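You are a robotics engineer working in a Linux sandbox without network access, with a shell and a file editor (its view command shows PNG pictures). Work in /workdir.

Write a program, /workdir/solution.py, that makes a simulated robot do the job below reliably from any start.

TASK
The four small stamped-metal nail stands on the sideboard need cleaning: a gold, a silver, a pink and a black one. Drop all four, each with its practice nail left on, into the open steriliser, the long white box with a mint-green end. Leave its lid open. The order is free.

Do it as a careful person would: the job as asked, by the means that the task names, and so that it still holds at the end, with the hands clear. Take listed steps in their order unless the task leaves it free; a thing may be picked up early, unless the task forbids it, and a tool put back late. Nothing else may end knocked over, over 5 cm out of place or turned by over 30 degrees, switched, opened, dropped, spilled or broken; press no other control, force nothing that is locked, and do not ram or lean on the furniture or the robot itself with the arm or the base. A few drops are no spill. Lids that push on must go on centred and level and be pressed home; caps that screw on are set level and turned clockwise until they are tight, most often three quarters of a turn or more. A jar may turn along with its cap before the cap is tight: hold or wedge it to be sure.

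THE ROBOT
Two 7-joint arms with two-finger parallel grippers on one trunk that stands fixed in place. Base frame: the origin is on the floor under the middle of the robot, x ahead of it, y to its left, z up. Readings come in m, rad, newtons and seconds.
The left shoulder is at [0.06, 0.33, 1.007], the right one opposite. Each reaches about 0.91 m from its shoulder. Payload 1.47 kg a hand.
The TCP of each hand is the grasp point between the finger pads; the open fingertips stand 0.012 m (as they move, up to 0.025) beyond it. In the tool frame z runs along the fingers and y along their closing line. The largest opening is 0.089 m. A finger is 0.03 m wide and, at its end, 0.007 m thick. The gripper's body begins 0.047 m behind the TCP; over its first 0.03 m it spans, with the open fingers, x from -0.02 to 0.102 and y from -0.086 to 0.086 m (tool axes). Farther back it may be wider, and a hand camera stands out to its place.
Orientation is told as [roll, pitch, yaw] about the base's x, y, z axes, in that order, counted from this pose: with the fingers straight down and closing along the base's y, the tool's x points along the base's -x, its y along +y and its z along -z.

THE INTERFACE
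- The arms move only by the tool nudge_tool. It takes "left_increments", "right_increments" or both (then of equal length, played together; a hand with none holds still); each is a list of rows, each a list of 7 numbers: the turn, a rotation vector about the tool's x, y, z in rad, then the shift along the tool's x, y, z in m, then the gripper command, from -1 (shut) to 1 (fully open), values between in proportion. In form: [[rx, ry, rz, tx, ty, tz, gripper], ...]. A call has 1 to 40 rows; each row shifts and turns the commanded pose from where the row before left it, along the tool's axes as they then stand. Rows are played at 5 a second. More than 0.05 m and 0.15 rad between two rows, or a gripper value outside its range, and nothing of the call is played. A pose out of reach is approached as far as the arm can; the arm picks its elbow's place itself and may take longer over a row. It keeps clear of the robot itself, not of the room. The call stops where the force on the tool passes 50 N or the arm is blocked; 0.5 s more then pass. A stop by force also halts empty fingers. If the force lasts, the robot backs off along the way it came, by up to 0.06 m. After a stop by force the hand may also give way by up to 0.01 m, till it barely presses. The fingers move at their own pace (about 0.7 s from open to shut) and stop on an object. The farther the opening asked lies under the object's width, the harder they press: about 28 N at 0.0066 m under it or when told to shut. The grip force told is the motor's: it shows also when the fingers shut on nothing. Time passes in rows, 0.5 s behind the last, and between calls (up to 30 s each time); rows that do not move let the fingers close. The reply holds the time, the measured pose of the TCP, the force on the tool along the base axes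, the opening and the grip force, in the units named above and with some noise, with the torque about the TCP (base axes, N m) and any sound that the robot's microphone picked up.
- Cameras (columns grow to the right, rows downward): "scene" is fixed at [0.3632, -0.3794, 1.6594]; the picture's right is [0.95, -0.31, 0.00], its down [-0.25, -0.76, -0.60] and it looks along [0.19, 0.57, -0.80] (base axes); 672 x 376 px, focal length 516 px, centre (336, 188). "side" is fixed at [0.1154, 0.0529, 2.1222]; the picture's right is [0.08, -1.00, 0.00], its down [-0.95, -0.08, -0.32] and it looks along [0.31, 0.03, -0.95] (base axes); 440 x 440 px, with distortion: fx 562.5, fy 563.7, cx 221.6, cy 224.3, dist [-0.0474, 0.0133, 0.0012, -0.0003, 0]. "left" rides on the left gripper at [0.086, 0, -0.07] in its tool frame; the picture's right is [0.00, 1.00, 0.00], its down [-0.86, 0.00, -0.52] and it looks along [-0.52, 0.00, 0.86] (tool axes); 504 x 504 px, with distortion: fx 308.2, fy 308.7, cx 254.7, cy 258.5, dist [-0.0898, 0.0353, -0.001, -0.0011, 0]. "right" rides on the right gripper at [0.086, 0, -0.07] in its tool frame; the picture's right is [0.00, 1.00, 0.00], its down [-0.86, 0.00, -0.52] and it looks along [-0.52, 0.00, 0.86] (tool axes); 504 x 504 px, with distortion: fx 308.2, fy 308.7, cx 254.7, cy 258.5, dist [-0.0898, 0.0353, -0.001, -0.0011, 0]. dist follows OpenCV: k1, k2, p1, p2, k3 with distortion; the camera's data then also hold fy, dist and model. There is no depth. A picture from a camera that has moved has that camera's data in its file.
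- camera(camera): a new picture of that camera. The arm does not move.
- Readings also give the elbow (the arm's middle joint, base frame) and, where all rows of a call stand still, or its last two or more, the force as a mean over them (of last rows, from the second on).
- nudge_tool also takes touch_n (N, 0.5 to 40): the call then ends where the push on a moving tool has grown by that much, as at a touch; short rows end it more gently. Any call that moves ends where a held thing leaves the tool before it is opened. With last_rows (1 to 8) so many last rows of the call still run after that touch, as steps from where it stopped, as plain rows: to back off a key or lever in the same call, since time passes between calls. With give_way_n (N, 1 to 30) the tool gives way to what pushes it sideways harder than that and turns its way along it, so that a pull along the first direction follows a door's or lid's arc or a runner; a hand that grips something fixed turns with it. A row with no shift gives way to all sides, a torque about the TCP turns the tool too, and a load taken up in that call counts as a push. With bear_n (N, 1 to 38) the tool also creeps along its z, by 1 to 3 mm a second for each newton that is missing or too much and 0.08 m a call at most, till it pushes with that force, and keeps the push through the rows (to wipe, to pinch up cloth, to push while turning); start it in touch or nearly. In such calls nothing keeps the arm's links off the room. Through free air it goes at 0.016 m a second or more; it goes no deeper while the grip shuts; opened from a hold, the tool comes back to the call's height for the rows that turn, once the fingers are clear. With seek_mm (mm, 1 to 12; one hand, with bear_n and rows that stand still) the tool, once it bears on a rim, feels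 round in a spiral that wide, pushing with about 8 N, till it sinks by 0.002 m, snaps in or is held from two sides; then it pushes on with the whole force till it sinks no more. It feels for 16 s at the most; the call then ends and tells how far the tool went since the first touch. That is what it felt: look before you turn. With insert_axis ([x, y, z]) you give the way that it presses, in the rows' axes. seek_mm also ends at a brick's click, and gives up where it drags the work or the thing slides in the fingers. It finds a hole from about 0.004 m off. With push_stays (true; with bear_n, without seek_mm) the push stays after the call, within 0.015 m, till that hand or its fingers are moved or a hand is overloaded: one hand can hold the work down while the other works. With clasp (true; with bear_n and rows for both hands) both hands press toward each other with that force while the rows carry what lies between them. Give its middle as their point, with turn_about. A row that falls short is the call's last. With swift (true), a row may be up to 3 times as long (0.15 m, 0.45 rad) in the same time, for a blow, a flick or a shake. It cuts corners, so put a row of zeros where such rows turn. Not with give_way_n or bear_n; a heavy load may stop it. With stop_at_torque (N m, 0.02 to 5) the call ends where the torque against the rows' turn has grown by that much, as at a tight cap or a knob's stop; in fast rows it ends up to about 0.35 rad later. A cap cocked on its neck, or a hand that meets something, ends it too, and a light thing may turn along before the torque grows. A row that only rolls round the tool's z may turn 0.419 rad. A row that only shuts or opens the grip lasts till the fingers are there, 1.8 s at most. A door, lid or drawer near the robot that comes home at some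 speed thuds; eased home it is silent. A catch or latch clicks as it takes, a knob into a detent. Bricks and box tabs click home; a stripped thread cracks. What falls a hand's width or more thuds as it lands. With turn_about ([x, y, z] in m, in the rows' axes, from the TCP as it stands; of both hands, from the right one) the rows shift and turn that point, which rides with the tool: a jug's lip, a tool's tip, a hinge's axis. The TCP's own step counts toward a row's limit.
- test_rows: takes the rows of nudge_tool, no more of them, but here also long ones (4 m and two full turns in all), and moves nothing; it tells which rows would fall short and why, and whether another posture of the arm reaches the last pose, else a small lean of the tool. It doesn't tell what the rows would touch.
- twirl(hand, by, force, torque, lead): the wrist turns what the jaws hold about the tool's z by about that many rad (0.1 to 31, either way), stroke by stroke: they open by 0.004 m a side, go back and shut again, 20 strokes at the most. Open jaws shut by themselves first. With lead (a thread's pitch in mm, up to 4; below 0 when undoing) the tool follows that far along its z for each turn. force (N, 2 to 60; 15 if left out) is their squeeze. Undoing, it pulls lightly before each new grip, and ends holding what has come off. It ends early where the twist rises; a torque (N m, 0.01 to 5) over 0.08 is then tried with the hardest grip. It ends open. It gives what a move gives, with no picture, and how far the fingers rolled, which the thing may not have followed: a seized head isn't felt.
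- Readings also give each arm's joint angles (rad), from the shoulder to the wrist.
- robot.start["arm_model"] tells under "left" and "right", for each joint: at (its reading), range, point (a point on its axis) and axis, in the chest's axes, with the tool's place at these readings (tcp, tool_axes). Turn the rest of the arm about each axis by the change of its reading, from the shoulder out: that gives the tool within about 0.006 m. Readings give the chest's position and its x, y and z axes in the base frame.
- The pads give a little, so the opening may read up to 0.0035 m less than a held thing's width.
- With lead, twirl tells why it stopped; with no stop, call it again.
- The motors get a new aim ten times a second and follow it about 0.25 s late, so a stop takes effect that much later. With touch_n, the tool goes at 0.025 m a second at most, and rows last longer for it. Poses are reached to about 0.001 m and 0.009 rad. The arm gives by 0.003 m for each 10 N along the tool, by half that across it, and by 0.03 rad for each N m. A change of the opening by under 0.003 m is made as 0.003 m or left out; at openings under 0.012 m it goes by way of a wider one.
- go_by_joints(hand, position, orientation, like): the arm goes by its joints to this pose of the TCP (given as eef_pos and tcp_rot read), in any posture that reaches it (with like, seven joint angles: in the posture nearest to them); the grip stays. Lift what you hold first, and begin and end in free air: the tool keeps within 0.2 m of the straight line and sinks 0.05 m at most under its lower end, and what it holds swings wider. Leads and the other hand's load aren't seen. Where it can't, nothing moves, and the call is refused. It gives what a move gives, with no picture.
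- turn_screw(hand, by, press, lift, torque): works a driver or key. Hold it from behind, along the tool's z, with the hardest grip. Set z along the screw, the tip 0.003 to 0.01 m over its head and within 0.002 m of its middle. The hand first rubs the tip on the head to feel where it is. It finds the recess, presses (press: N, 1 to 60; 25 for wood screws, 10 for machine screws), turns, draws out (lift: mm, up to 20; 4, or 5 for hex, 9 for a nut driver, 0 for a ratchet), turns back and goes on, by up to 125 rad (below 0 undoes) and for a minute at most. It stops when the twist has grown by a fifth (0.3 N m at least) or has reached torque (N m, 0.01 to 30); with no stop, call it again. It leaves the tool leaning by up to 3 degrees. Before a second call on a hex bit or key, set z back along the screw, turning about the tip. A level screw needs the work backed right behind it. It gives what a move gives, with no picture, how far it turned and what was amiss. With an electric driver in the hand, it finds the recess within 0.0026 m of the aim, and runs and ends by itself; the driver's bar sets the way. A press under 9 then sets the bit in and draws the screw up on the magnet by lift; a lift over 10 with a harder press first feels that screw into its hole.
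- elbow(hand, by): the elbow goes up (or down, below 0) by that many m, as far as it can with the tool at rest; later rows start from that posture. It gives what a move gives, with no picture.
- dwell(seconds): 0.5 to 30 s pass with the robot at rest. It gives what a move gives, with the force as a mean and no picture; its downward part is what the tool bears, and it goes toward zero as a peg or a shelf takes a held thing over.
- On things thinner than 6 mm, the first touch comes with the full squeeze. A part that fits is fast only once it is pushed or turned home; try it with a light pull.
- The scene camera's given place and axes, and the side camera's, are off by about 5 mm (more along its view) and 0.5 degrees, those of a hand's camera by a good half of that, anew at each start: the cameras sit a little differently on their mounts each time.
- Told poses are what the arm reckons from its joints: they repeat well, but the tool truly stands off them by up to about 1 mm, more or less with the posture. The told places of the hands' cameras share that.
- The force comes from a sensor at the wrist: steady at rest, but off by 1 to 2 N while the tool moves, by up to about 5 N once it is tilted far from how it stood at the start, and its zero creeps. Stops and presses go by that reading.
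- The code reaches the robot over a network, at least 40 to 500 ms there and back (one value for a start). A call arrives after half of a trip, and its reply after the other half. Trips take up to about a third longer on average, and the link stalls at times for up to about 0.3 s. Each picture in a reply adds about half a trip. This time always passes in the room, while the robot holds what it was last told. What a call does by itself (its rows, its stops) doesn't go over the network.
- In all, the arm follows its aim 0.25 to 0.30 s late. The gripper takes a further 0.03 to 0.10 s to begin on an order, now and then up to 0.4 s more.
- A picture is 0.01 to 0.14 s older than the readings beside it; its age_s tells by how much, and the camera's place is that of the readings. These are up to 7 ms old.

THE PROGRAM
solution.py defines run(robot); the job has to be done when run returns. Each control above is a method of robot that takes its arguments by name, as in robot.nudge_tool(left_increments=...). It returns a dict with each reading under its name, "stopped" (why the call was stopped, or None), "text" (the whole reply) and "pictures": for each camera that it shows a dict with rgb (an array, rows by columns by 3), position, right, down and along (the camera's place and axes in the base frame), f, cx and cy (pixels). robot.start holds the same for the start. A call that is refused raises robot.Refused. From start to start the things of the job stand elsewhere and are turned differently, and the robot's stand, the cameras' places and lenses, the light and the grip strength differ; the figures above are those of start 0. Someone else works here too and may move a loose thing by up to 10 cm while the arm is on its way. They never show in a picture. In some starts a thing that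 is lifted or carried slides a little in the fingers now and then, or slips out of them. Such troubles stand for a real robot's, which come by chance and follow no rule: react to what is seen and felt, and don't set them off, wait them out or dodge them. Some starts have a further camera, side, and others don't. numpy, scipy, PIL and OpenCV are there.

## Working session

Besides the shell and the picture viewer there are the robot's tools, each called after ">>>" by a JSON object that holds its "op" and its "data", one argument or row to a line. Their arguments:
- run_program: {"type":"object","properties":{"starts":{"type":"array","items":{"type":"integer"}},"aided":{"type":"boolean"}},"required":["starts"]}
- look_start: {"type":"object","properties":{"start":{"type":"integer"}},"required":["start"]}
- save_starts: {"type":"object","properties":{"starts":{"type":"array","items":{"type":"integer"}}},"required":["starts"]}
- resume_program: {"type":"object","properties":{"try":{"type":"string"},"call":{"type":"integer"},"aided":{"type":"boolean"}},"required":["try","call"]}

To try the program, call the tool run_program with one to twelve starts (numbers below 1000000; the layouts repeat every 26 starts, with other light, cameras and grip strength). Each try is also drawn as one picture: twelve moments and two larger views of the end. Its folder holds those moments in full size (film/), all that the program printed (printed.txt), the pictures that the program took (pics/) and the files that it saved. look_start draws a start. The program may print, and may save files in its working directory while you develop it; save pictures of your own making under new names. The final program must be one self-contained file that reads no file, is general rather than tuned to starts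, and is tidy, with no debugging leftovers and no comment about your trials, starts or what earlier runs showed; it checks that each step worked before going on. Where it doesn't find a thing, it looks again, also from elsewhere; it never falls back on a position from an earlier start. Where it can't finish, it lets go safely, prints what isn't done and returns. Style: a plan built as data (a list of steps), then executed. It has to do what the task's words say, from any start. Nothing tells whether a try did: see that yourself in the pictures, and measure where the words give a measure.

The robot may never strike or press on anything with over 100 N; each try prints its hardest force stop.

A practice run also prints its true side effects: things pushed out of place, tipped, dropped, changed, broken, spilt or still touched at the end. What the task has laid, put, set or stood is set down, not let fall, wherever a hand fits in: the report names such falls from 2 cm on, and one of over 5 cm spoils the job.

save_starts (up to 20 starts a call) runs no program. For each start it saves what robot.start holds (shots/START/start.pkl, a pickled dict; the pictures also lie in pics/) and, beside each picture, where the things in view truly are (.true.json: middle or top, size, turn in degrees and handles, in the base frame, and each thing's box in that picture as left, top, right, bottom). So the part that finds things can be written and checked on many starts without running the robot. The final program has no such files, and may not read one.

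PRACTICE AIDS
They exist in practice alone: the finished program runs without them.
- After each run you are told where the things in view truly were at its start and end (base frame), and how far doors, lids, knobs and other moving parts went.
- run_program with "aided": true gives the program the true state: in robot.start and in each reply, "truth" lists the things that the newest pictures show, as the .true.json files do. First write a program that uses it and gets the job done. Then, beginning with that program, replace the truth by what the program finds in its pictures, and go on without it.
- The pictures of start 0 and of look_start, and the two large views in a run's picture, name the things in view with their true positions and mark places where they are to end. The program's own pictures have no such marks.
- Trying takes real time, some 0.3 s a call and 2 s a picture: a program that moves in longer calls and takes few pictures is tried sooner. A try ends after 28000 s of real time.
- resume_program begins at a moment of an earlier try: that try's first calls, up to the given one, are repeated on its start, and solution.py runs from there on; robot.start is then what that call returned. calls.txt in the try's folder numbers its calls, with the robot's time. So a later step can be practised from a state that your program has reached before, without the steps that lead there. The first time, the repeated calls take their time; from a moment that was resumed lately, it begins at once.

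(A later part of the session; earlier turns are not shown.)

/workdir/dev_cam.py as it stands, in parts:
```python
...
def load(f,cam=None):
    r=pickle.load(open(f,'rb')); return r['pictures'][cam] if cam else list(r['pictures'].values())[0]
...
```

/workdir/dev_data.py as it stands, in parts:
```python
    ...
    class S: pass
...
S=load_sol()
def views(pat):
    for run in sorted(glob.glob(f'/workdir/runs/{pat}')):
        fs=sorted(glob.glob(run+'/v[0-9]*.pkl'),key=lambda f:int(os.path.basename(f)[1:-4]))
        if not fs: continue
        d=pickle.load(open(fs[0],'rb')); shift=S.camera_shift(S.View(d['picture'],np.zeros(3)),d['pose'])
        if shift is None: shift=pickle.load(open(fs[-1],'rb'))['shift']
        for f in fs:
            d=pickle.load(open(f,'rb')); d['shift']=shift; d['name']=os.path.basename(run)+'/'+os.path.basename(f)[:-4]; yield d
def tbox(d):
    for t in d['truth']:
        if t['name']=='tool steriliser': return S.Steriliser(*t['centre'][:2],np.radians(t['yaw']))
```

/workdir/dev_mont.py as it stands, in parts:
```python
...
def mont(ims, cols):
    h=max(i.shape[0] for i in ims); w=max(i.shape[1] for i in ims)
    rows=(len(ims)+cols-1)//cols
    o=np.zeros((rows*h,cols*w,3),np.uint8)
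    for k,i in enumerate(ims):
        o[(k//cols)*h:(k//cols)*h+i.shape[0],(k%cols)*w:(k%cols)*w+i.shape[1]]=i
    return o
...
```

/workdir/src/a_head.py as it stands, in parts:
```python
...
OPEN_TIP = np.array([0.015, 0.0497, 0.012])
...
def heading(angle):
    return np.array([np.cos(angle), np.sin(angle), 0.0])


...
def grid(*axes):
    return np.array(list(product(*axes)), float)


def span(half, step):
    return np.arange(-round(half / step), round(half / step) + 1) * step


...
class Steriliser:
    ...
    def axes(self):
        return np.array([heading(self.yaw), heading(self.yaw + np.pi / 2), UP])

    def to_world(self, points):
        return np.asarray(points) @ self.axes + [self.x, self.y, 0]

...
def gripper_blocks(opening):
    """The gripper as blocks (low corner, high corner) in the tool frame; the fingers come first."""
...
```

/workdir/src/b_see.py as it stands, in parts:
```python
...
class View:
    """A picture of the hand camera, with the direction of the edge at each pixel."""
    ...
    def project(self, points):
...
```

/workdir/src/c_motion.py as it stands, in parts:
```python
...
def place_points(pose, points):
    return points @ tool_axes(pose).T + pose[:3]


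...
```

```bash
cd /workdir; cat dev_data.py dev_views.py dev_mont.py dev_cam.py dev_lib.py
```

```text
import pickle,glob,os,numpy as np,cv2
def load_sol(parts=('a_head','b_see','c_motion')):
    g={'__name__':'builtins'}; exec(compile(''.join(open(f'/workdir/src/{p}.py').read() for p in parts),'sol','exec'),g); 
    class S: pass
    s=S(); s.__dict__.update(g); return s
S=load_sol()
def views(pat):
    for run in sorted(glob.glob(f'/workdir/runs/{pat}')):
        fs=sorted(glob.glob(run+'/v[0-9]*.pkl'),key=lambda f:int(os.path.basename(f)[1:-4]))
        if not fs: continue
        d=pickle.load(open(fs[0],'rb')); shift=S.camera_shift(S.View(d['picture'],np.zeros(3)),d['pose'])
        if shift is None: shift=pickle.load(open(fs[-1],'rb'))['shift']
        for f in fs:
            d=pickle.load(open(f,'rb')); d['shift']=shift; d['name']=os.path.basename(run)+'/'+os.path.basename(f)[:-4]; yield d
def tbox(d):
    for t in d['truth']:
        if t['name']=='tool steriliser': return S.Steriliser(*t['centre'][:2],np.radians(t['yaw']))
import sys,pickle,glob,cv2
from dev_mont import mont
run=glob.glob(f'runs/{sys.argv[1]}_*')[0]; ims=[]
for n in sys.argv[2:]:
    d=pickle.load(open(f'{run}/v{int(n):02d}.pkl','rb')); im=d['picture']['rgb'][:,:,::-1].copy(); cv2.putText(im,n,(5,25),0,0.9,(0,255,255),2); ims.append(im)
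cv2.imwrite('view/a.png',mont(ims,min(4,len(ims))))
import pickle, sys, numpy as np, cv2
def mont(ims, cols):
    h=max(i.shape[0] for i in ims); w=max(i.shape[1] for i in ims)
    rows=(len(ims)+cols-1)//cols
    o=np.zeros((rows*h,cols*w,3),np.uint8)
    for k,i in enumerate(ims):
        o[(k//cols)*h:(k//cols)*h+i.shape[0],(k%cols)*w:(k%cols)*w+i.shape[1]]=i
    return o
if __name__=='__main__':
    cam=sys.argv[1]; ims=[]
    for s in sys.argv[3:]:
        d=pickle.load(open(f'shots/{s}/start.pkl','rb'))
        if cam not in d['pictures']: continue
        im=d['pictures'][cam]['rgb'][:,:,::-1].copy()
        cv2.putText(im,s,(5,25),0,0.9,(0,255,255),2); ims.append(im)
    cv2.imwrite(sys.argv[2],mont(ims,3 if cam=='scene' else 4))
import numpy as np, cv2, pickle
def K(c): return np.array([[c['f'],0,c['cx']],[0,c.get('fy',c['f']),c['cy']],[0,0,1.]])
def D(c): return np.array(c.get('dist',np.zeros(5)),float)
def axes(c): return np.array([c['right'],c['down'],c['along']],float)
def proj(c,P):
    P=np.atleast_2d(P); q=(P-c['position'])@axes(c).T
    x=q[:,0]/q[:,2]; y=q[:,1]/q[:,2]; k1,k2,p1,p2,k3=D(c); r=x*x+y*y; g=1+k1*r+k2*r*r+k3*r**3
    return np.stack([c['f']*(x*g+2*p1*x*y+p2*(r+2*x*x))+c['cx'],c.get('fy',c['f'])*(y*g+p1*(r+2*y*y)+2*p2*x*y)+c['cy']],1)
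def ray(c,uv):
    n=cv2.undistortPoints(np.array(uv,float).reshape(-1,1,2),K(c),D(c)).reshape(-1,2)
    return np.c_[n,np.ones(len(n))]@axes(c)
def onz(c,uv,z):
    d=ray(c,uv); return c['position']+d*((z-c['position'][2])/d[:,2])[:,None]
def onplane(c,uv,p,n):
    d=ray(c,uv); return c['position']+d*(((np.array(p)-c['position'])@n)/(d@n))[:,None]
def load(f,cam=None):
    r=pickle.load(open(f,'rb')); return r['pictures'][cam] if cam else list(r['pictures'].values())[0]
def rect(c,o,u,v,w,h,res):
    a=np.arange(w[0],w[1],res); b=np.arange(h[0],h[1],res)
    A,B=np.meshgrid(a,b); P=np.array(o)+A[...,None]*np.array(u)+B[...,None]*np.array(v)
    uv=proj(c,P.reshape(-1,3)).reshape(A.shape+(2,)).astype(np.float32)
    return cv2.remap(c['rgb'][:,:,::-1].copy(),uv[...,0],uv[...,1],cv2.INTER_CUBIC)
def grid(im,w,h,res,step):
    im=im.copy()
    for x in np.arange(np.ceil(w[0]/step)*step,w[1],step):
        k=int(round((x-w[0])/res)); im[::4,min(k,im.shape[1]-1)]=(255,255,0); cv2.putText(im,f'{x*1000:.0f}',(k+1,10),0,0.35,(0,255,255))
    for y in np.arange(np.ceil(h[0]/step)*step,h[1],step):
        k=int(round((y-h[0])/res)); im[min(k,im.shape[0]-1),::4]=(255,255,0); cv2.putText(im,f'{y*1000:.0f}',(1,k-1),0,0.35,(0,255,255))
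    return im
import numpy as np, cv2, pickle
from scipy.spatial.transform import Rotation as Rot
R0=np.diag([-1.,1,-1])
def rmat(rpy): return Rot.from_euler('xyz',rpy).as_matrix()@R0
class Arm:
    def __init__(s,robot,hand):
        s.r=robot; s.h=hand; s.last=robot.start; s.grip=1.0; s.n=0
    def pose(s): return np.array(s.last[s.h+'_eef_pos']), rmat(s.last[s.h+'_tcp_rot'])
    def rows(s,p,R,grip,step=0.04,turn=0.14):
        p0,Ra=s.pose(); p=np.array(p,float)
        rv=Rot.from_matrix(Ra.T@R).as_rotvec()
        n=max(1,int(np.ceil(max(np.linalg.norm(p-p0)/step,np.linalg.norm(rv)/turn))))
        out=[]
        for i in range(n):
            Ri=Ra@Rot.from_rotvec(rv*i/n).as_matrix()
            out.append([*(rv/n),*(Ri.T@(p-p0)/n),grip])
        return [[float(x) for x in r] for r in out]
    def go(s,p,rpy,grip=None,step=0.04,hold=0,**kw):
        if grip is not None: s.grip=grip
        rows=s.rows(p,rmat(rpy),s.grip,step)+[[0,0,0,0,0,0,s.grip]]*hold
        s.last=s.r.nudge_tool(**{s.h+'_increments':rows},**kw)
        L=s.last
        print('go',np.round(p,4),np.round(rpy,3),'->',L[s.h+'_eef_pos'],L[s.h+'_tcp_rot'],'F',L[s.h+'_ft_force'],'gap',L[s.h+'_finger_gap'],L[s.h+'_finger_force'],(L['stopped'] or '')[:70])
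        return L
    def snap(s,name,cam=None):
        cam=cam or s.h
        r=s.r.camera(camera=cam)
        pickle.dump(r,open(f'{name}.pkl','wb'))
        cv2.imwrite(f'{name}.png',r['pictures'][cam]['rgb'][:,:,::-1])
        return r
```

```bash
cd /workdir; python dev_views.py 006 1 2 3 4 5 6 7 8 9 10 11 12
```

```text
(no output)
```

View /workdir/view/a.png

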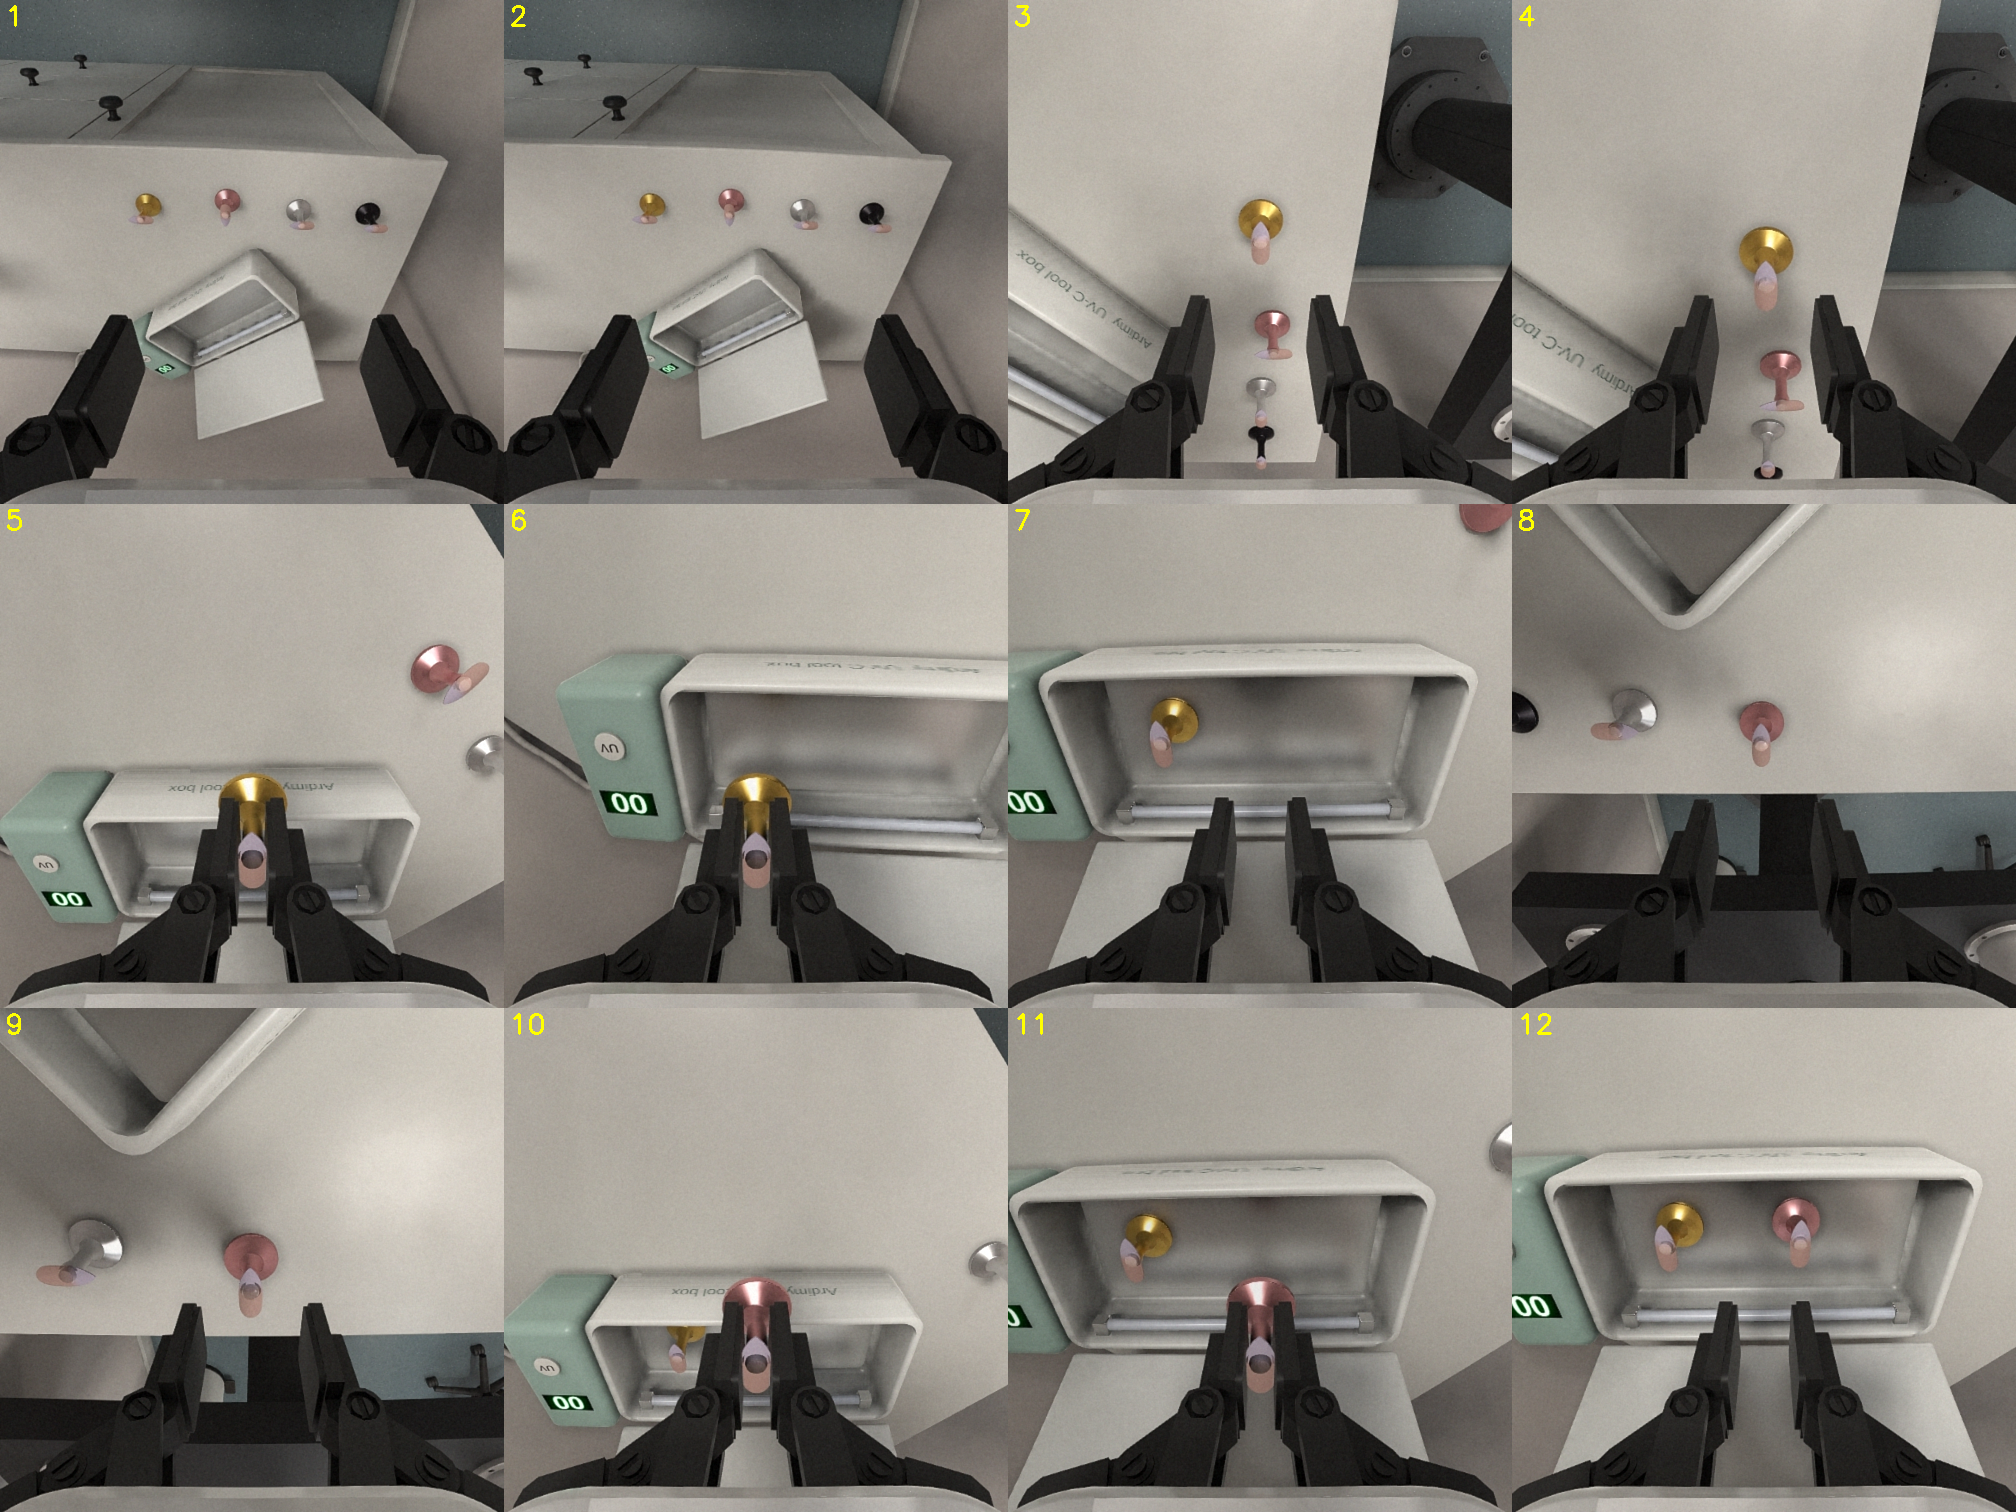

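```bash
cd /workdir; cat > /tmp/t1.py <<'E'
import sys; sys.path.insert(0,'/workdir')
from dev_data import *
from dev_mont import mont
ims=[]
for run in ['007_start2','007_start5','007_start4','006_start0']:
    d=pickle.load(open(f'/workdir/runs/{run}/v01.pkl','rb')); view=S.View(d['picture'],np.zeros(3))
    tips=S.place_points(d['pose'],S.OPEN_TIP*[[1,-1,1],[1,1,1]])
    for u,v in view.project(tips).astype(int):
        patch=cv2.resize(view.rgb[v-30:v+35,u-40:u+40].max(axis=2),None,fx=4,fy=4)
        dark = patch < (np.percentile(patch, 8) + np.percentile(patch, 75)) / 2
        labels = cv2.connectedComponents(dark.astype(np.uint8))[1]
        finger = dark & (labels == np.bincount(labels[-1], dark[-1]).argmax())
        top = np.argmax(finger.sum(axis=1) > 30)
        r = np.flatnonzero(finger[min(top + 12, len(finger) - 1)])
        print(run,u,v,top,len(r),np.percentile(patch,[8,75]))
        im=cv2.resize(view.rgb[v-30:v+35,u-40:u+40,::-1],None,fx=4,fy=4).astype(np.uint8); im[finger&(np.arange(320)%2==0)[None]&(np.arange(260)%2==0)[:,None]]=(0,0,255); ims.append(im)
cv2.imwrite('/workdir/view/a.png',mont(ims,4))
E
python /tmp/t1.py
```

```text
007_start2 113 308 149 207 [ 29.97244499 178.19585419]
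007_start2 394 308 148 82 [ 28.66218994 125.01698303]
007_start5 116 308 144 235 [ 27.75045639 167.91674423]
007_start5 395 308 142 84 [ 27.2316687  123.62073135]
007_start4 116 309 173 84 [ 41.62024139 183.91002655]
007_start4 396 309 171 82 [ 43.77914978 160.51229095]
006_start0 114 310 139 78 [ 24.75119385 173.04117584]
006_start0 393 310 135 76 [ 26.27251274 148.3348465 ]
```

View /workdir/view/a.png

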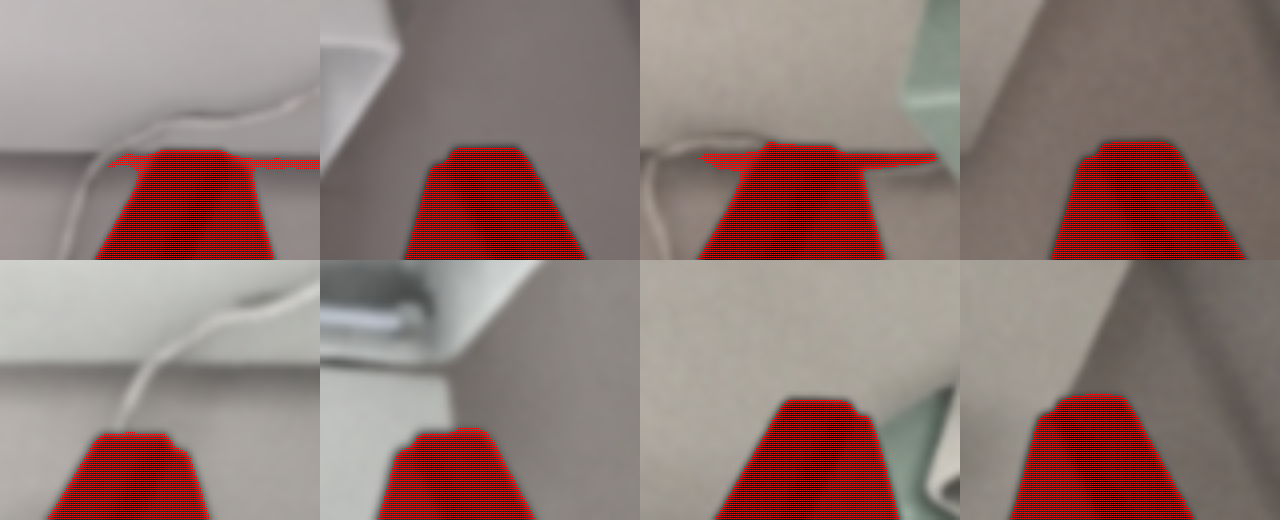

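```bash
cd /workdir; sed -i 's|dark = patch < (np.percentile(patch, 8) + np.percentile(patch, 75)) / 2|dark = patch < np.percentile(patch, [8, 75]) @ [0.72, 0.28]|' src/b_see.py
cat > /tmp/t2.py <<'E'
import sys; sys.path.insert(0,'/workdir')
from dev_data import *
import collections
acc=collections.defaultdict(list); last=None
for d in views('00[67]*'):
    run=d['name'].split('/')[0]
    if run!=last: print(run,np.round(d['shift']*1000,1)); last=run
    if d['name'].endswith('v02') and run=='006_start0':
        for t in d['truth']: print(t)
    v=S.View(d['picture'],d['shift']); lum=v.rgb.sum(2)
    white=np.median(v.rgb[lum>np.median(lum)],axis=0)
    L=np.log(v.rgb+8)-np.log(white+8)
    def at(P):
        uv=v.project(np.atleast_2d(P)).round().astype(int)
        if (uv<3).any() or (uv[:,0]>500).any() or (uv[:,1]>290).any(): return None
        return np.median(L[uv[:,1],uv[:,0]],axis=0)
    for t in d['truth']:
        if t['name'].endswith('nail stand') and t['foot_top_z'][0]<0.81:
            c=np.array([*t['centre'][:2],t['foot_top_z'][0]]); a=np.radians(t['yaw']); col=t['name'].split()[0]
            ring=np.array([c+0.012*S.heading(k)+[0,0,0.006] for k in np.linspace(0,6.28,24)])
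            for k,P in [(col,ring),('nail+',[c+s*S.heading(a)+[0,0,.036] for s in (.008,.009,.01)]),('nail-',[c-s*S.heading(a)+[0,0,.036] for s in (.008,.009,.01)]),('table',[c+0.03*S.heading(k) for k in np.linspace(0,6.28,24)])]:
                x=at(np.array(P))
                if x is not None: acc[k].append(x)
    b=tbox(d)
    if b is not None:
        uv=v.project(b.to_world([[0.11,-0.04,0.867],[0.11,0.0,0.867],[0.11,0.04,0.867]])).round().astype(int)
        if (uv>3).all() and (uv[:,0]<500).all() and (uv[:,1]<400).all() and d['name'][-2:] in('05','10','15','20'): acc['mint'].append(np.median(L[uv[:,1],uv[:,0]],axis=0))
for k,x in acc.items():
    x=np.array(x); f=np.c_[x[:,1],x[:,0]-x[:,1],x[:,2]-x[:,1]]
    print(k,len(x),'G, R-G, B-G  pct 2/50/98:',np.round(np.percentile(f,[2,50,98],axis=0).T,2).tolist())
E
python /tmp/t2.py
```

```text
006_start0 [ 0.9 -2.3 -4.3]
{'name': 'gold nail stand', 'centre': [0.49, -0.03, 0.818], 'size': [0.032, 0.032, 0.036], 'yaw': -90.0, 'tilt': 0, 'foot_top_z': [0.8, 0.836]}
{'name': 'tool steriliser', 'centre': [0.677, 0.038, 0.834], 'size': [0.275, 0.11, 0.068], 'yaw': -50.0, 'tilt': 0, 'foot_top_z': [0.8, 0.868]}
{'name': 'silver nail stand', 'centre': [0.49, 0.16, 0.818], 'size': [0.032, 0.032, 0.036], 'yaw': -90.0, 'tilt': 0, 'foot_top_z': [0.8, 0.836]}
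{'name': 'black nail stand', 'centre': [0.49, 0.25, 0.818], 'size': [0.032, 0.032, 0.036], 'yaw': -90.0, 'tilt': 0, 'foot_top_z': [0.8, 0.836]}
{'name': 'pink nail stand', 'centre': [0.48, 0.07, 0.818], 'size': [0.032, 0.032, 0.036], 'yaw': 0.0, 'tilt': 0, 'foot_top_z': [0.8, 0.836]}
{'name': 'practice nail', 'centre': [0.48, 0.07, 0.836], 'size': [0.029, 0.012, 0.003], 'yaw': 0.0, 'tilt': 0, 'foot_top_z': [0.835, 0.837]}
{'name': 'practice nail', 'centre': [0.49, 0.16, 0.836], 'size': [0.029, 0.012, 0.003], 'yaw': -90.0, 'tilt': 0, 'foot_top_z': [0.835, 0.837]}
{'name': 'practice nail', 'centre': [0.49, -0.03, 0.836], 'size': [0.029, 0.012, 0.003], 'yaw': -90.0, 'tilt': 0, 'foot_top_z': [0.835, 0.837]}
{'name': 'practice nail', 'centre': [0.49, 0.25, 0.836], 'size': [0.029, 0.012, 0.003], 'yaw': -90.0, 'tilt': 0, 'foot_top_z': [0.835, 0.837]}
{'name': 'disinfectant spray trigger', 'centre': [0.55, -0.319, 0.98], 'handles': [[0.55, -0.313, 0.975]], 'moves': 'turns', 'axis': [-1.0, 0.0, 0.0], 'pivot': [0.55, -0.324, 1.003], 'now': -0.0, 'shut_open': [0.0, 20.0]}
{'name': 'steriliser lid', 'centre': [0.714, 0.107, 0.915], 'handles': [[0.741, 0.129, 0.946]], 'moves': 'turns', 'axis': [-0.65, 0.76, 0.0], 'pivot': [0.701, 0.095, 0.862], 'now': 105.0, 'shut_open': [0.0, 105.0]}
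{'name': 'sky polish bottle', 'centre': [0.7, 0.106, 1.334], 'size': [0.03, 0.03, 0.048], 'yaw': -77.0, 'tilt': 0, 'foot_top_z': [1.31, 1.358]}
{'name': 'disinfectant spray', 'centre': [0.55, -0.35, 0.912], 'size': [0.099, 0.052, 0.225], 'yaw': -90.0, 'tilt': 0, 'foot_top_z': [0.8, 1.025]}
{'name': 'lemon polish bottle', 'centre': [0.708, 0.038, 1.334], 'size': [0.03, 0.03, 0.048], 'yaw': -104.0, 'tilt': 0, 'foot_top_z': [1.31, 1.358]}
{'name': 'mint polish bottle', 'centre': [0.716, 0.174, 1.334], 'size': [0.03, 0.03, 0.048], 'yaw': -86.0, 'tilt': 0, 'foot_top_z': [1.31, 1.358]}
{'name': 'sky brush cap', 'centre': [0.7, 0.106, 1.349], 'size': [0.019, 0.018, 0.066], 'yaw': -77.0, 'tilt': 0, 'foot_top_z': [1.316, 1.382]}
007_start11 [ 1.2 -2.3 -1.3]
007_start15 [ 2.7 -0.1  0.6]
007_start18 [ 2.3 -0.8 -2.2]
007_start19 [-0.4 -3.   3.2]
007_start2 [-1.7 -2.8 -2.6]
007_start4 [ 2.7 -4.7  0.1]
007_start5 [0. 0. 0.]
gold 32 G, R-G, B-G  pct 2/50/98: [[-0.49, -0.42, -0.32], [0.16, 0.19, 0.22], [-0.61, -0.53, -0.43]]
nail+ 149 G, R-G, B-G  pct 2/50/98: [[-0.22, -0.13, 0.01], [0.04, 0.05, 0.06], [0.1, 0.12, 0.13]]
nail- 131 G, R-G, B-G  pct 2/50/98: [[-0.38, -0.28, -0.2], [0.15, 0.18, 0.21], [-0.04, -0.03, -0.02]]
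table 126 G, R-G, B-G  pct 2/50/98: [[-0.14, 0.01, 0.1], [-0.01, 0.0, 0.02], [-0.0, 0.0, 0.01]]
silver 51 G, R-G, B-G  pct 2/50/98: [[-0.42, -0.29, -0.16], [0.01, 0.02, 0.09], [-0.0, 0.01, 0.04]]
black 45 G, R-G, B-G  pct 2/50/98: [[-1.81, -1.61, -1.1], [0.02, 0.05, 0.08], [0.0, 0.05, 0.09]]
pink 34 G, R-G, B-G  pct 2/50/98: [[-0.57, -0.49, -0.37], [0.18, 0.31, 0.35], [0.0, 0.02, 0.03]]
```

```bash
cd /workdir; cat > /tmp/t1.py <<'E'
import sys; sys.path.insert(0,'/workdir')
from dev_data import *
for run in ['007_start5','007_start2','007_start4']:
    d=pickle.load(open(f'/workdir/runs/{run}/v01.pkl','rb')); view=S.View(d['picture'],np.zeros(3))
    tips=S.place_points(d['pose'],S.OPEN_TIP*[[1,-1,1],[1,1,1]])
    for u,v in view.project(tips).astype(int):
        patch=cv2.resize(view.rgb[v-30:v+35,u-40:u+40].max(axis=2),None,fx=4,fy=4)
        for w in (0.5,0.28,0.2,0.15):
            dark = patch < np.percentile(patch, [8, 75]) @ [1-w,w]
            labels = cv2.connectedComponents(dark.astype(np.uint8))[1]
            finger = dark & (labels == np.bincount(labels[-1], dark[-1]).argmax())
            top = np.argmax(finger.sum(axis=1) > 30)
            r = np.flatnonzero(finger[min(top + 12, len(finger) - 1)])
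            print(run,u,v,w,top,len(r),r.mean().round(1))
E
python /tmp/t1.py
```

```text
007_start5 116 308 0.5 144 235 178.0
007_start5 116 308 0.28 148 142 184.5
007_start5 116 308 0.2 149 131 181.0
007_start5 116 308 0.15 150 111 172.0
007_start5 395 308 0.5 142 84 177.5
007_start5 395 308 0.28 145 83 177.0
007_start5 395 308 0.2 146 81 178.0
007_start5 395 308 0.15 147 80 177.5
007_start2 113 308 0.5 149 207 216.0
007_start2 113 308 0.28 152 94 195.5
007_start2 113 308 0.2 153 89 195.0
007_start2 113 308 0.15 154 86 194.5
007_start2 394 308 0.5 148 82 166.5
007_start2 394 308 0.28 150 79 167.0
007_start2 394 308 0.2 151 78 166.5
007_start2 394 308 0.15 152 78 166.5
007_start4 116 309 0.5 173 84 132.5
007_start4 116 309 0.28 176 80 132.5
007_start4 116 309 0.2 178 81 133.0
007_start4 116 309 0.15 179 80 133.5
007_start4 396 309 0.5 171 82 133.5
007_start4 396 309 0.28 175 81 132.0
007_start4 396 309 0.2 176 79 132.0
007_start4 396 309 0.15 177 80 131.5
```

```bash
cd /workdir; cat > src/b_see.py <<'E'
# ---------------------------------------------------------------- seeing

def outline(corners, step, closed=False):
    """Points along a line through these corners, and the line's direction at each."""
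    corners = np.array([*corners, corners[0]] if closed else corners, float)
    lengths = np.concatenate([[0], np.cumsum(np.linalg.norm(np.diff(corners, axis=0), axis=1))])
    marks = np.linspace(0, lengths[-1], max(round(lengths[-1] / step), 1) + 1)
    ends = np.column_stack([np.interp(marks, lengths, column) for column in corners.T])
    return np.stack([(ends[1:] + ends[:-1]) / 2, np.diff(ends, axis=0)], axis=1)


def rounded(us, vs, z, radius):
    """The corners of a level rectangle whose own corners are rounded."""
    corners = []
    for quarter, (i, j) in enumerate([(1, 1), (0, 1), (0, 0), (1, 0)]):
        centre = np.array([us[i] + radius * (1 - 2 * i), vs[j] + radius * (1 - 2 * j), z])
        corners += [centre + radius * heading(np.pi / 2 * (quarter + part)) for part in np.linspace(0, 1, 7)]
    return corners


def circle(u, v, z, radius):
    return rounded((u - radius, u + radius), (v - radius, v + radius), z, radius)


def placed(places, points, shift=1):
    """Points of a model at each of several places (x, y, heading); directions go without the shift."""
    x, y, yaw = np.atleast_2d(places).T[..., None]
    c, s = np.cos(yaw), np.sin(yaw)
    u, v, z = points.T
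    return np.stack([shift * x + c * u - s * v, shift * y + s * u + c * v, z + 0 * x], axis=-1)


class View:
    """A picture of the hand camera, with its colours against white and its edges."""

    def __init__(self, picture, shift):
        self.axes = np.array([picture["right"], picture["down"], picture["along"]], float)
        self.eye = np.array(picture["position"]) + shift @ self.axes
        self.focal = np.array([picture["f"], picture.get("fy", picture["f"])])
        self.centre = np.array([picture["cx"], picture["cy"]])
        self.dist = np.array(picture.get("dist", np.zeros(5)), float)
        self.rgb = cv2.GaussianBlur(np.asarray(picture["rgb"], np.float32), (0, 0), 0.8)
        self.free = np.ones(self.rgb.shape[:2], np.float32)

        brightness = self.rgb.sum(axis=2)
        white = np.median(self.rgb[brightness >= np.median(brightness)], axis=0)
        self.tone = np.log((self.rgb + 8) / (white + 8))
        red, green, blue = cv2.split(cv2.GaussianBlur(self.tone, (0, 0), 1.0))
        self.mint = (green - np.maximum(red, blue) > 0.05) & (green > -1.0)
        self.rosy = (red + blue) / 2 - green

        # Each edge is a complex number: its angle is twice the gradient's, and its size at most one.
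        root = np.sqrt((self.rgb + 8) / (white + 8))
        slope = cv2.Scharr(root, cv2.CV_32F, 1, 0) + 1j * cv2.Scharr(root, cv2.CV_32F, 0, 1)
        power = (np.abs(slope) ** 2).sum(axis=2)
        noise = 8 * np.percentile(power, 40)
        self.edges = (slope ** 2).sum(axis=2) / (cv2.dilate(power, np.ones((3, 3))) + noise)
        self.blurred = {}

    def project(self, points):
        q = (points - self.eye) @ self.axes.T
        depth = np.maximum(q[..., 2], 1e-3)
        x, y = np.clip(q[..., 0] / depth, -2, 2), np.clip(q[..., 1] / depth, -2, 2)
        k1, k2, p1, p2, k3 = self.dist
        r = np.minimum(x * x + y * y, 2.0)
        gain = 1 + r * (k1 + r * (k2 + r * k3))
        bent = [x * gain + 2 * p1 * x * y + p2 * (r + 2 * x * x), y * gain + p1 * (r + 2 * y * y) + 2 * p2 * x * y]
        return np.stack(bent, axis=-1) * self.focal + self.centre

    def rays(self, pixels):
        flat = (np.asarray(pixels, float).reshape(-1, 1, 2) - self.centre) / self.focal
        flat = cv2.undistortPoints(flat, np.eye(3), self.dist).reshape(-1, 2)
        return np.column_stack([flat, np.ones(len(flat))]) @ self.axes

    def at_level(self, rays, z):
        return self.eye + rays * (z - self.eye[2]) / np.minimum(rays[..., 2:], -1e-3)

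    def sample(self, image, points):
        """The image's values where these points appear; zero outside the picture."""
        pixels = np.atleast_3d(self.project(points.reshape(-1, *points.shape[-2:]))).astype(np.float32)
        values = cv2.remap(image.astype(np.float32, copy=False), pixels, None, cv2.INTER_LINEAR)
        return values.reshape(points.shape[:-1] + image.shape[2:])

    def hide(self, pose, gap, load):
        """Leave out the part of the picture that the gripper and its load cover."""
        shapes = [grid(*zip(low, high)) for low, high in gripper_blocks(gap)[:11]]
        for shape in shapes + ([] if load is None else [load]):
            pixels = self.project(place_points(pose, shape)).round().astype(np.int32)
            cv2.fillConvexPoly(self.free, cv2.convexHull(pixels), 0)
        self.free = cv2.erode(self.free, np.ones((7, 7)))
        self.mint &= self.free > 0
        self.blurred = {}

    def agreement(self, points, directions, blur):
        """From -1 to 1: how well an edge of the picture runs through each point in its direction."""
        if blur not in self.blurred:
            field = np.dstack([self.edges.real, self.edges.imag]) * self.free[..., None]
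            self.blurred[blur] = cv2.GaussianBlur(field.astype(np.float32), (0, 0), blur)
        along = (self.project(points + 0.1 * directions) - self.project(points)) @ [1, 1j]
        found = self.sample(self.blurred[blur], points) @ [1, -1j]
        return -(found * along ** 2).real / (np.abs(along) ** 2 + 1e-12)

    def fit(self, model, places, blur):
        """For each place of a model of edges, the agreement at each of its points."""
        return self.agreement(placed(places, model[:, 0]), placed(places, model[:, 1], shift=0), blur)

    def climb(self, model, place, stages):
        """Move a model uphill in agreement; each stage has its blur and its steps in x, y and heading."""
        for blur, steps in stages:
            moves = grid(*(span(step, step) if step else [0] for step in steps))
            moves = moves[np.argsort(np.abs(moves).sum(axis=1))]
            for _ in range(12):
                best = np.argmax(self.fit(model, place + moves, blur).sum(axis=1))
                if best == 0:
                    break
                place = place + moves[best]
        return place


def camera_shift(view, pose):
    """How far the camera sits from its told place, in its own axes; None if the tips are unclear."""
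    tips = place_points(pose, OPEN_TIP * [[1, -1, 1], [1, 1, 1]])
    found = []
    for u, v in view.project(tips).astype(int):
        patch = cv2.resize(view.rgb[v - 30:v + 35, u - 40:u + 40].max(axis=2), None, fx=4, fy=4)
        dark = patch < np.percentile(patch, [8, 75]) @ [0.65, 0.35]
        labels = cv2.connectedComponents(dark.astype(np.uint8))[1]
        finger = dark & (labels == np.bincount(labels[-1], dark[-1]).argmax())
        top = np.argmax(finger.sum(axis=1) > 30)
        run = np.flatnonzero(finger[min(top + 12, len(finger) - 1)])
        if top == 0 or not 66 < len(run) < 94:
            return None
        found.append([u - 40.5 + (run.mean() + 0.5) / 4, v - 30.5 + top / 4])
    rays = view.rays(found)
    across = tips[1] - tips[0]
    eye = tips.mean(axis=0) - rays.mean(axis=0) * (across @ across) / ((rays[1] - rays[0]) @ across)
    shift = view.axes @ (eye - view.eye)
    return shift if np.linalg.norm(shift) < 0.018 and abs(found[0][1] - found[1][1]) < 5 else None
E
cat > dev_data.py <<'E'
import pickle,glob,os,numpy as np,cv2,sys,types
def load_sol(parts=('a_head','b_see','b_find','c_motion')):
    m=types.ModuleType('sol'); sys.modules['sol']=m
    exec(compile(''.join(open(f'/workdir/src/{p}.py').read() for p in parts if os.path.exists(f'/workdir/src/{p}.py')),'sol','exec'),m.__dict__); return m
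S=load_sol()
FIX={'007_start5':np.array([-0.0018,-0.0005,-0.0005]),'007_start2':np.array([-0.0017,-0.0028,-0.0026])}
def views(pat):
    for run in sorted(glob.glob(f'/workdir/runs/{pat}')):
        fs=sorted(glob.glob(run+'/v[0-9]*.pkl'),key=lambda f:int(os.path.basename(f)[1:-4]))
        if not fs: continue
        d=pickle.load(open(fs[0],'rb')); shift=S.camera_shift(S.View(d['picture'],np.zeros(3)),d['pose'])
        if shift is None: shift=FIX.get(os.path.basename(run),pickle.load(open(fs[-1],'rb'))['shift'])
        for f in fs:
            d=pickle.load(open(f,'rb')); d['shift']=shift; d['name']=os.path.basename(run)+'/'+os.path.basename(f)[:-4]; yield d
def tbox(d):
    for t in d['truth']:
        if t['name']=='tool steriliser': return S.Steriliser(*t['centre'][:2],np.radians(t['yaw']))
def mkview(d):
    v=S.View(d['picture'],d['shift']); v.hide(d['pose'],d['gap'],d['load']); return v
E
cat > /tmp/t3.py <<'E'
import sys; sys.path.insert(0,'/workdir')
from dev_data import *
from dev_mont import mont
ims=[]
d=pickle.load(open('/workdir/runs/007_start5/v01.pkl','rb')); view=S.View(d['picture'],np.zeros(3)); pose=d['pose']
tips=S.place_points(pose,S.OPEN_TIP*[[1,-1,1],[1,1,1]])
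found=[[116-40.5+(165+.5)/4,308-30.5+146/4],[395-40.5+177.5/4,308-30.5+144/4]]
rays = view.rays(found); across = tips[1] - tips[0]
eye = tips.mean(axis=0) - rays.mean(axis=0) * (across @ across) / ((rays[1] - rays[0]) @ across); print(view.axes @ (eye - view.eye))
for d in views('007_start4*'):
    if d['name'][-2:] in ('02','15','16','22'):
        v=mkview(d); im=d['picture']['rgb'][:,:,::-1].copy(); im[v.free==0]=im[v.free==0]//2+np.array([0,0,100],np.uint8); im[v.mint&(np.arange(504)%2==0)]=(0,255,0)
        hsv=np.dstack([(np.angle(v.edges)/np.pi*90+90),np.full((504,504),255),np.abs(v.edges)*255]).astype(np.uint8)
        ims+= [im,cv2.cvtColor(hsv,cv2.COLOR_HSV2BGR),cv2.cvtColor(np.clip(v.rosy*1500+60,0,255).astype(np.uint8),cv2.COLOR_GRAY2BGR)]
cv2.imwrite('/workdir/view/a.png',mont(ims,3))
E
python /tmp/t3.py
```

```text
[-0.00055904 -0.00166867  0.00111854]
```

View /workdir/view/a.png

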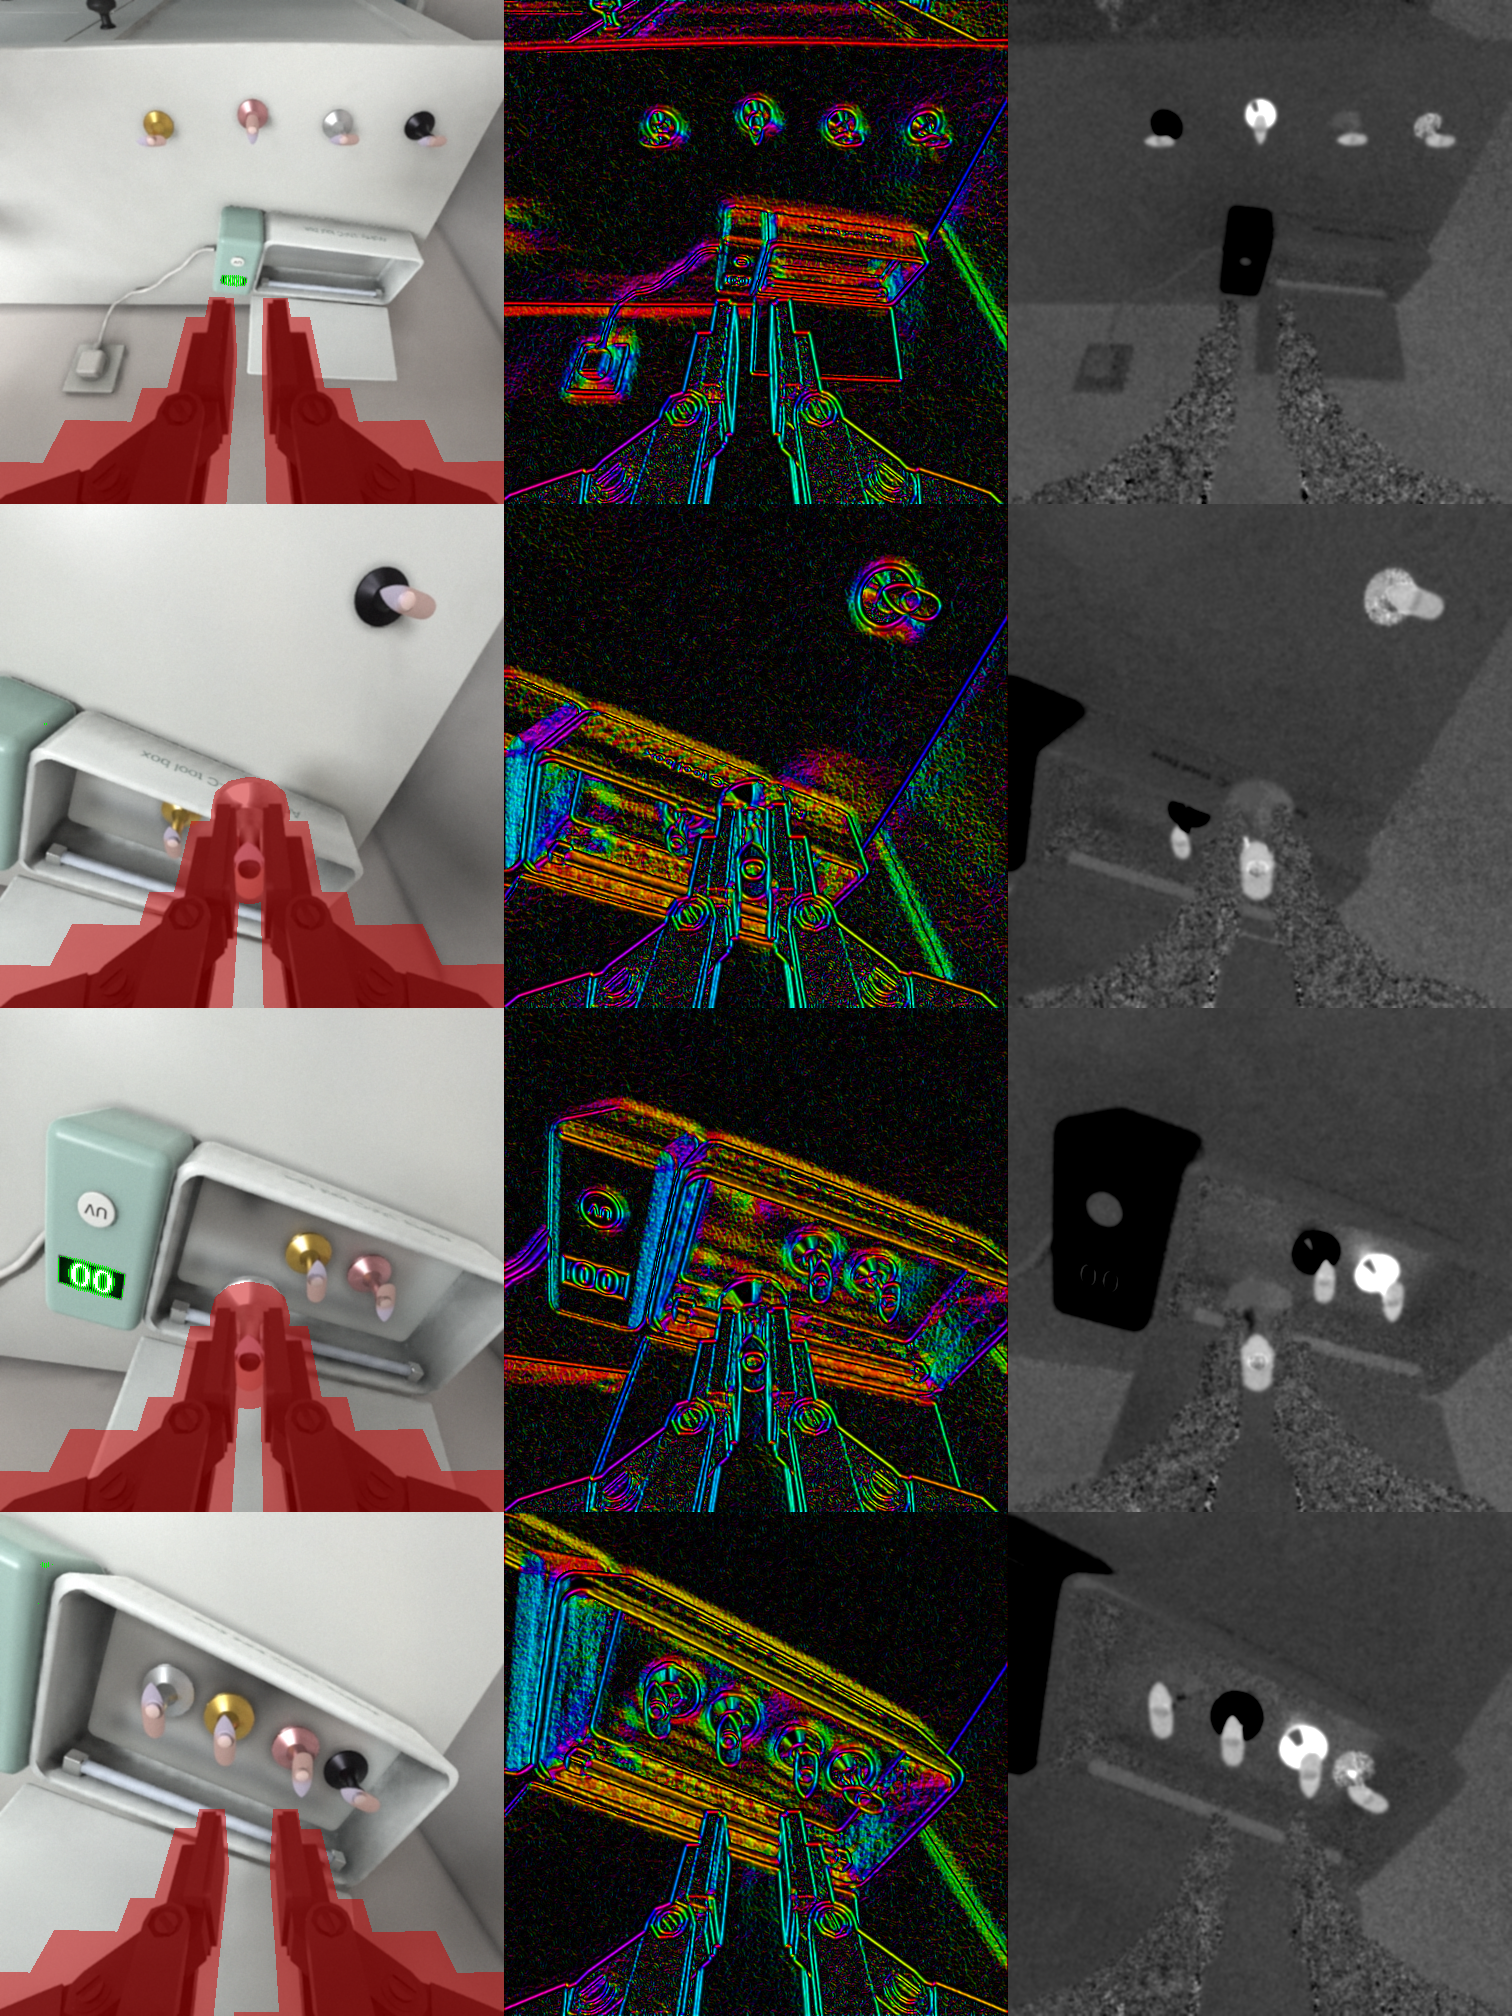

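```bash
cd /workdir; python - <<'E'
s=open('src/b_see.py').read()
s=s.replace("self.mint = (green - np.maximum(red, blue) > 0.05) & (green > -1.0)","self.mint = (green - red > 0.07) & (green - blue > -0.01) & (green > -1.0)")
old=s[s.index("        power = (np.abs(slope) ** 2)"):s.index("        self.blurred = {}\n\n    def project")]
new='''        steepness = np.linalg.norm(slope, axis=2) + 1e-6
        ridge = np.maximum(steepness - cv2.GaussianBlur(steepness, (0, 0), 2.5), 0) ** 2
        ridge /= cv2.dilate(ridge, np.ones((3, 3))) + (2 * np.percentile(steepness, 40)) ** 2
        self.edges = ridge * (slope ** 2).sum(axis=2) / steepness ** 2
'''
s=s.replace(old,new); open('src/b_see.py','w').write(s)
E
sed -i "s/'007_start5':np.array(\[-0.0018,-0.0005,-0.0005\])/'007_start5':np.array([-0.0006,-0.0017,0.0011])/" dev_data.py
cat > /tmp/t4.py <<'E'
import sys; sys.path.insert(0,'/workdir')
from dev_data import *
from dev_mont import mont
R,P=S.RIM,S.PANEL
def lid(u,t,n=0.0): return [u,0.056+t*np.sin(S.LID_LEAN)-n*np.cos(S.LID_LEAN),R+t*np.cos(S.LID_LEAN)]
parts=dict(inner=S.outline(S.rounded((-0.131,0.073),(-0.050,0.047),R,0.008),0.006,True),
 outer=S.outline(S.rounded((-0.136,0.078),(-0.055,0.052),R,0.012),0.006,True),
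 lid=S.outline([lid(-0.137,0),lid(-0.137,0.112),lid(0.079,0.112),lid(0.079,0)],0.006,True),
 disp=S.outline([[0.093,0.010,P],[0.128,0.010,P],[0.128,0.028,P],[0.093,0.028,P]],0.004,True),
 but=S.outline(S.circle(0.112,-0.021,P+0.001,0.009),0.004,True),
 mint=S.outline(S.rounded((0.081,0.136),(-0.053,0.053),P-0.002,0.008),0.006,True))
ims=[]
for d in views('007_start[45]*'):
    if d['name'][-2:] in ('02','15','16','22'):
        v=mkview(d); b=tbox(d); im=cv2.resize(d['picture']['rgb'][:,:,::-1],None,fx=1.3,fy=1.3)
        hsv=np.dstack([(np.angle(v.edges)/np.pi*90+90),np.full((504,504),255),np.abs(v.edges)*255]).astype(np.uint8)
        e=cv2.resize(cv2.cvtColor(hsv,cv2.COLOR_HSV2BGR),None,fx=1.3,fy=1.3)
        for k,m in parts.items():
            for p in v.project(b.to_world(m[:,0])): 
                cv2.circle(im,tuple(((p+0.5)*1.3*16-8).astype(int)),16,(0,0,255),-1,cv2.LINE_AA,4)
        ims+=[im]+([e] if 'start4' in d['name'] and d['name'][-2:]=='16' else [])
cv2.imwrite('/workdir/view/a.png',mont(ims,3))
E
python /tmp/t4.py
```

```text
(no output)
```

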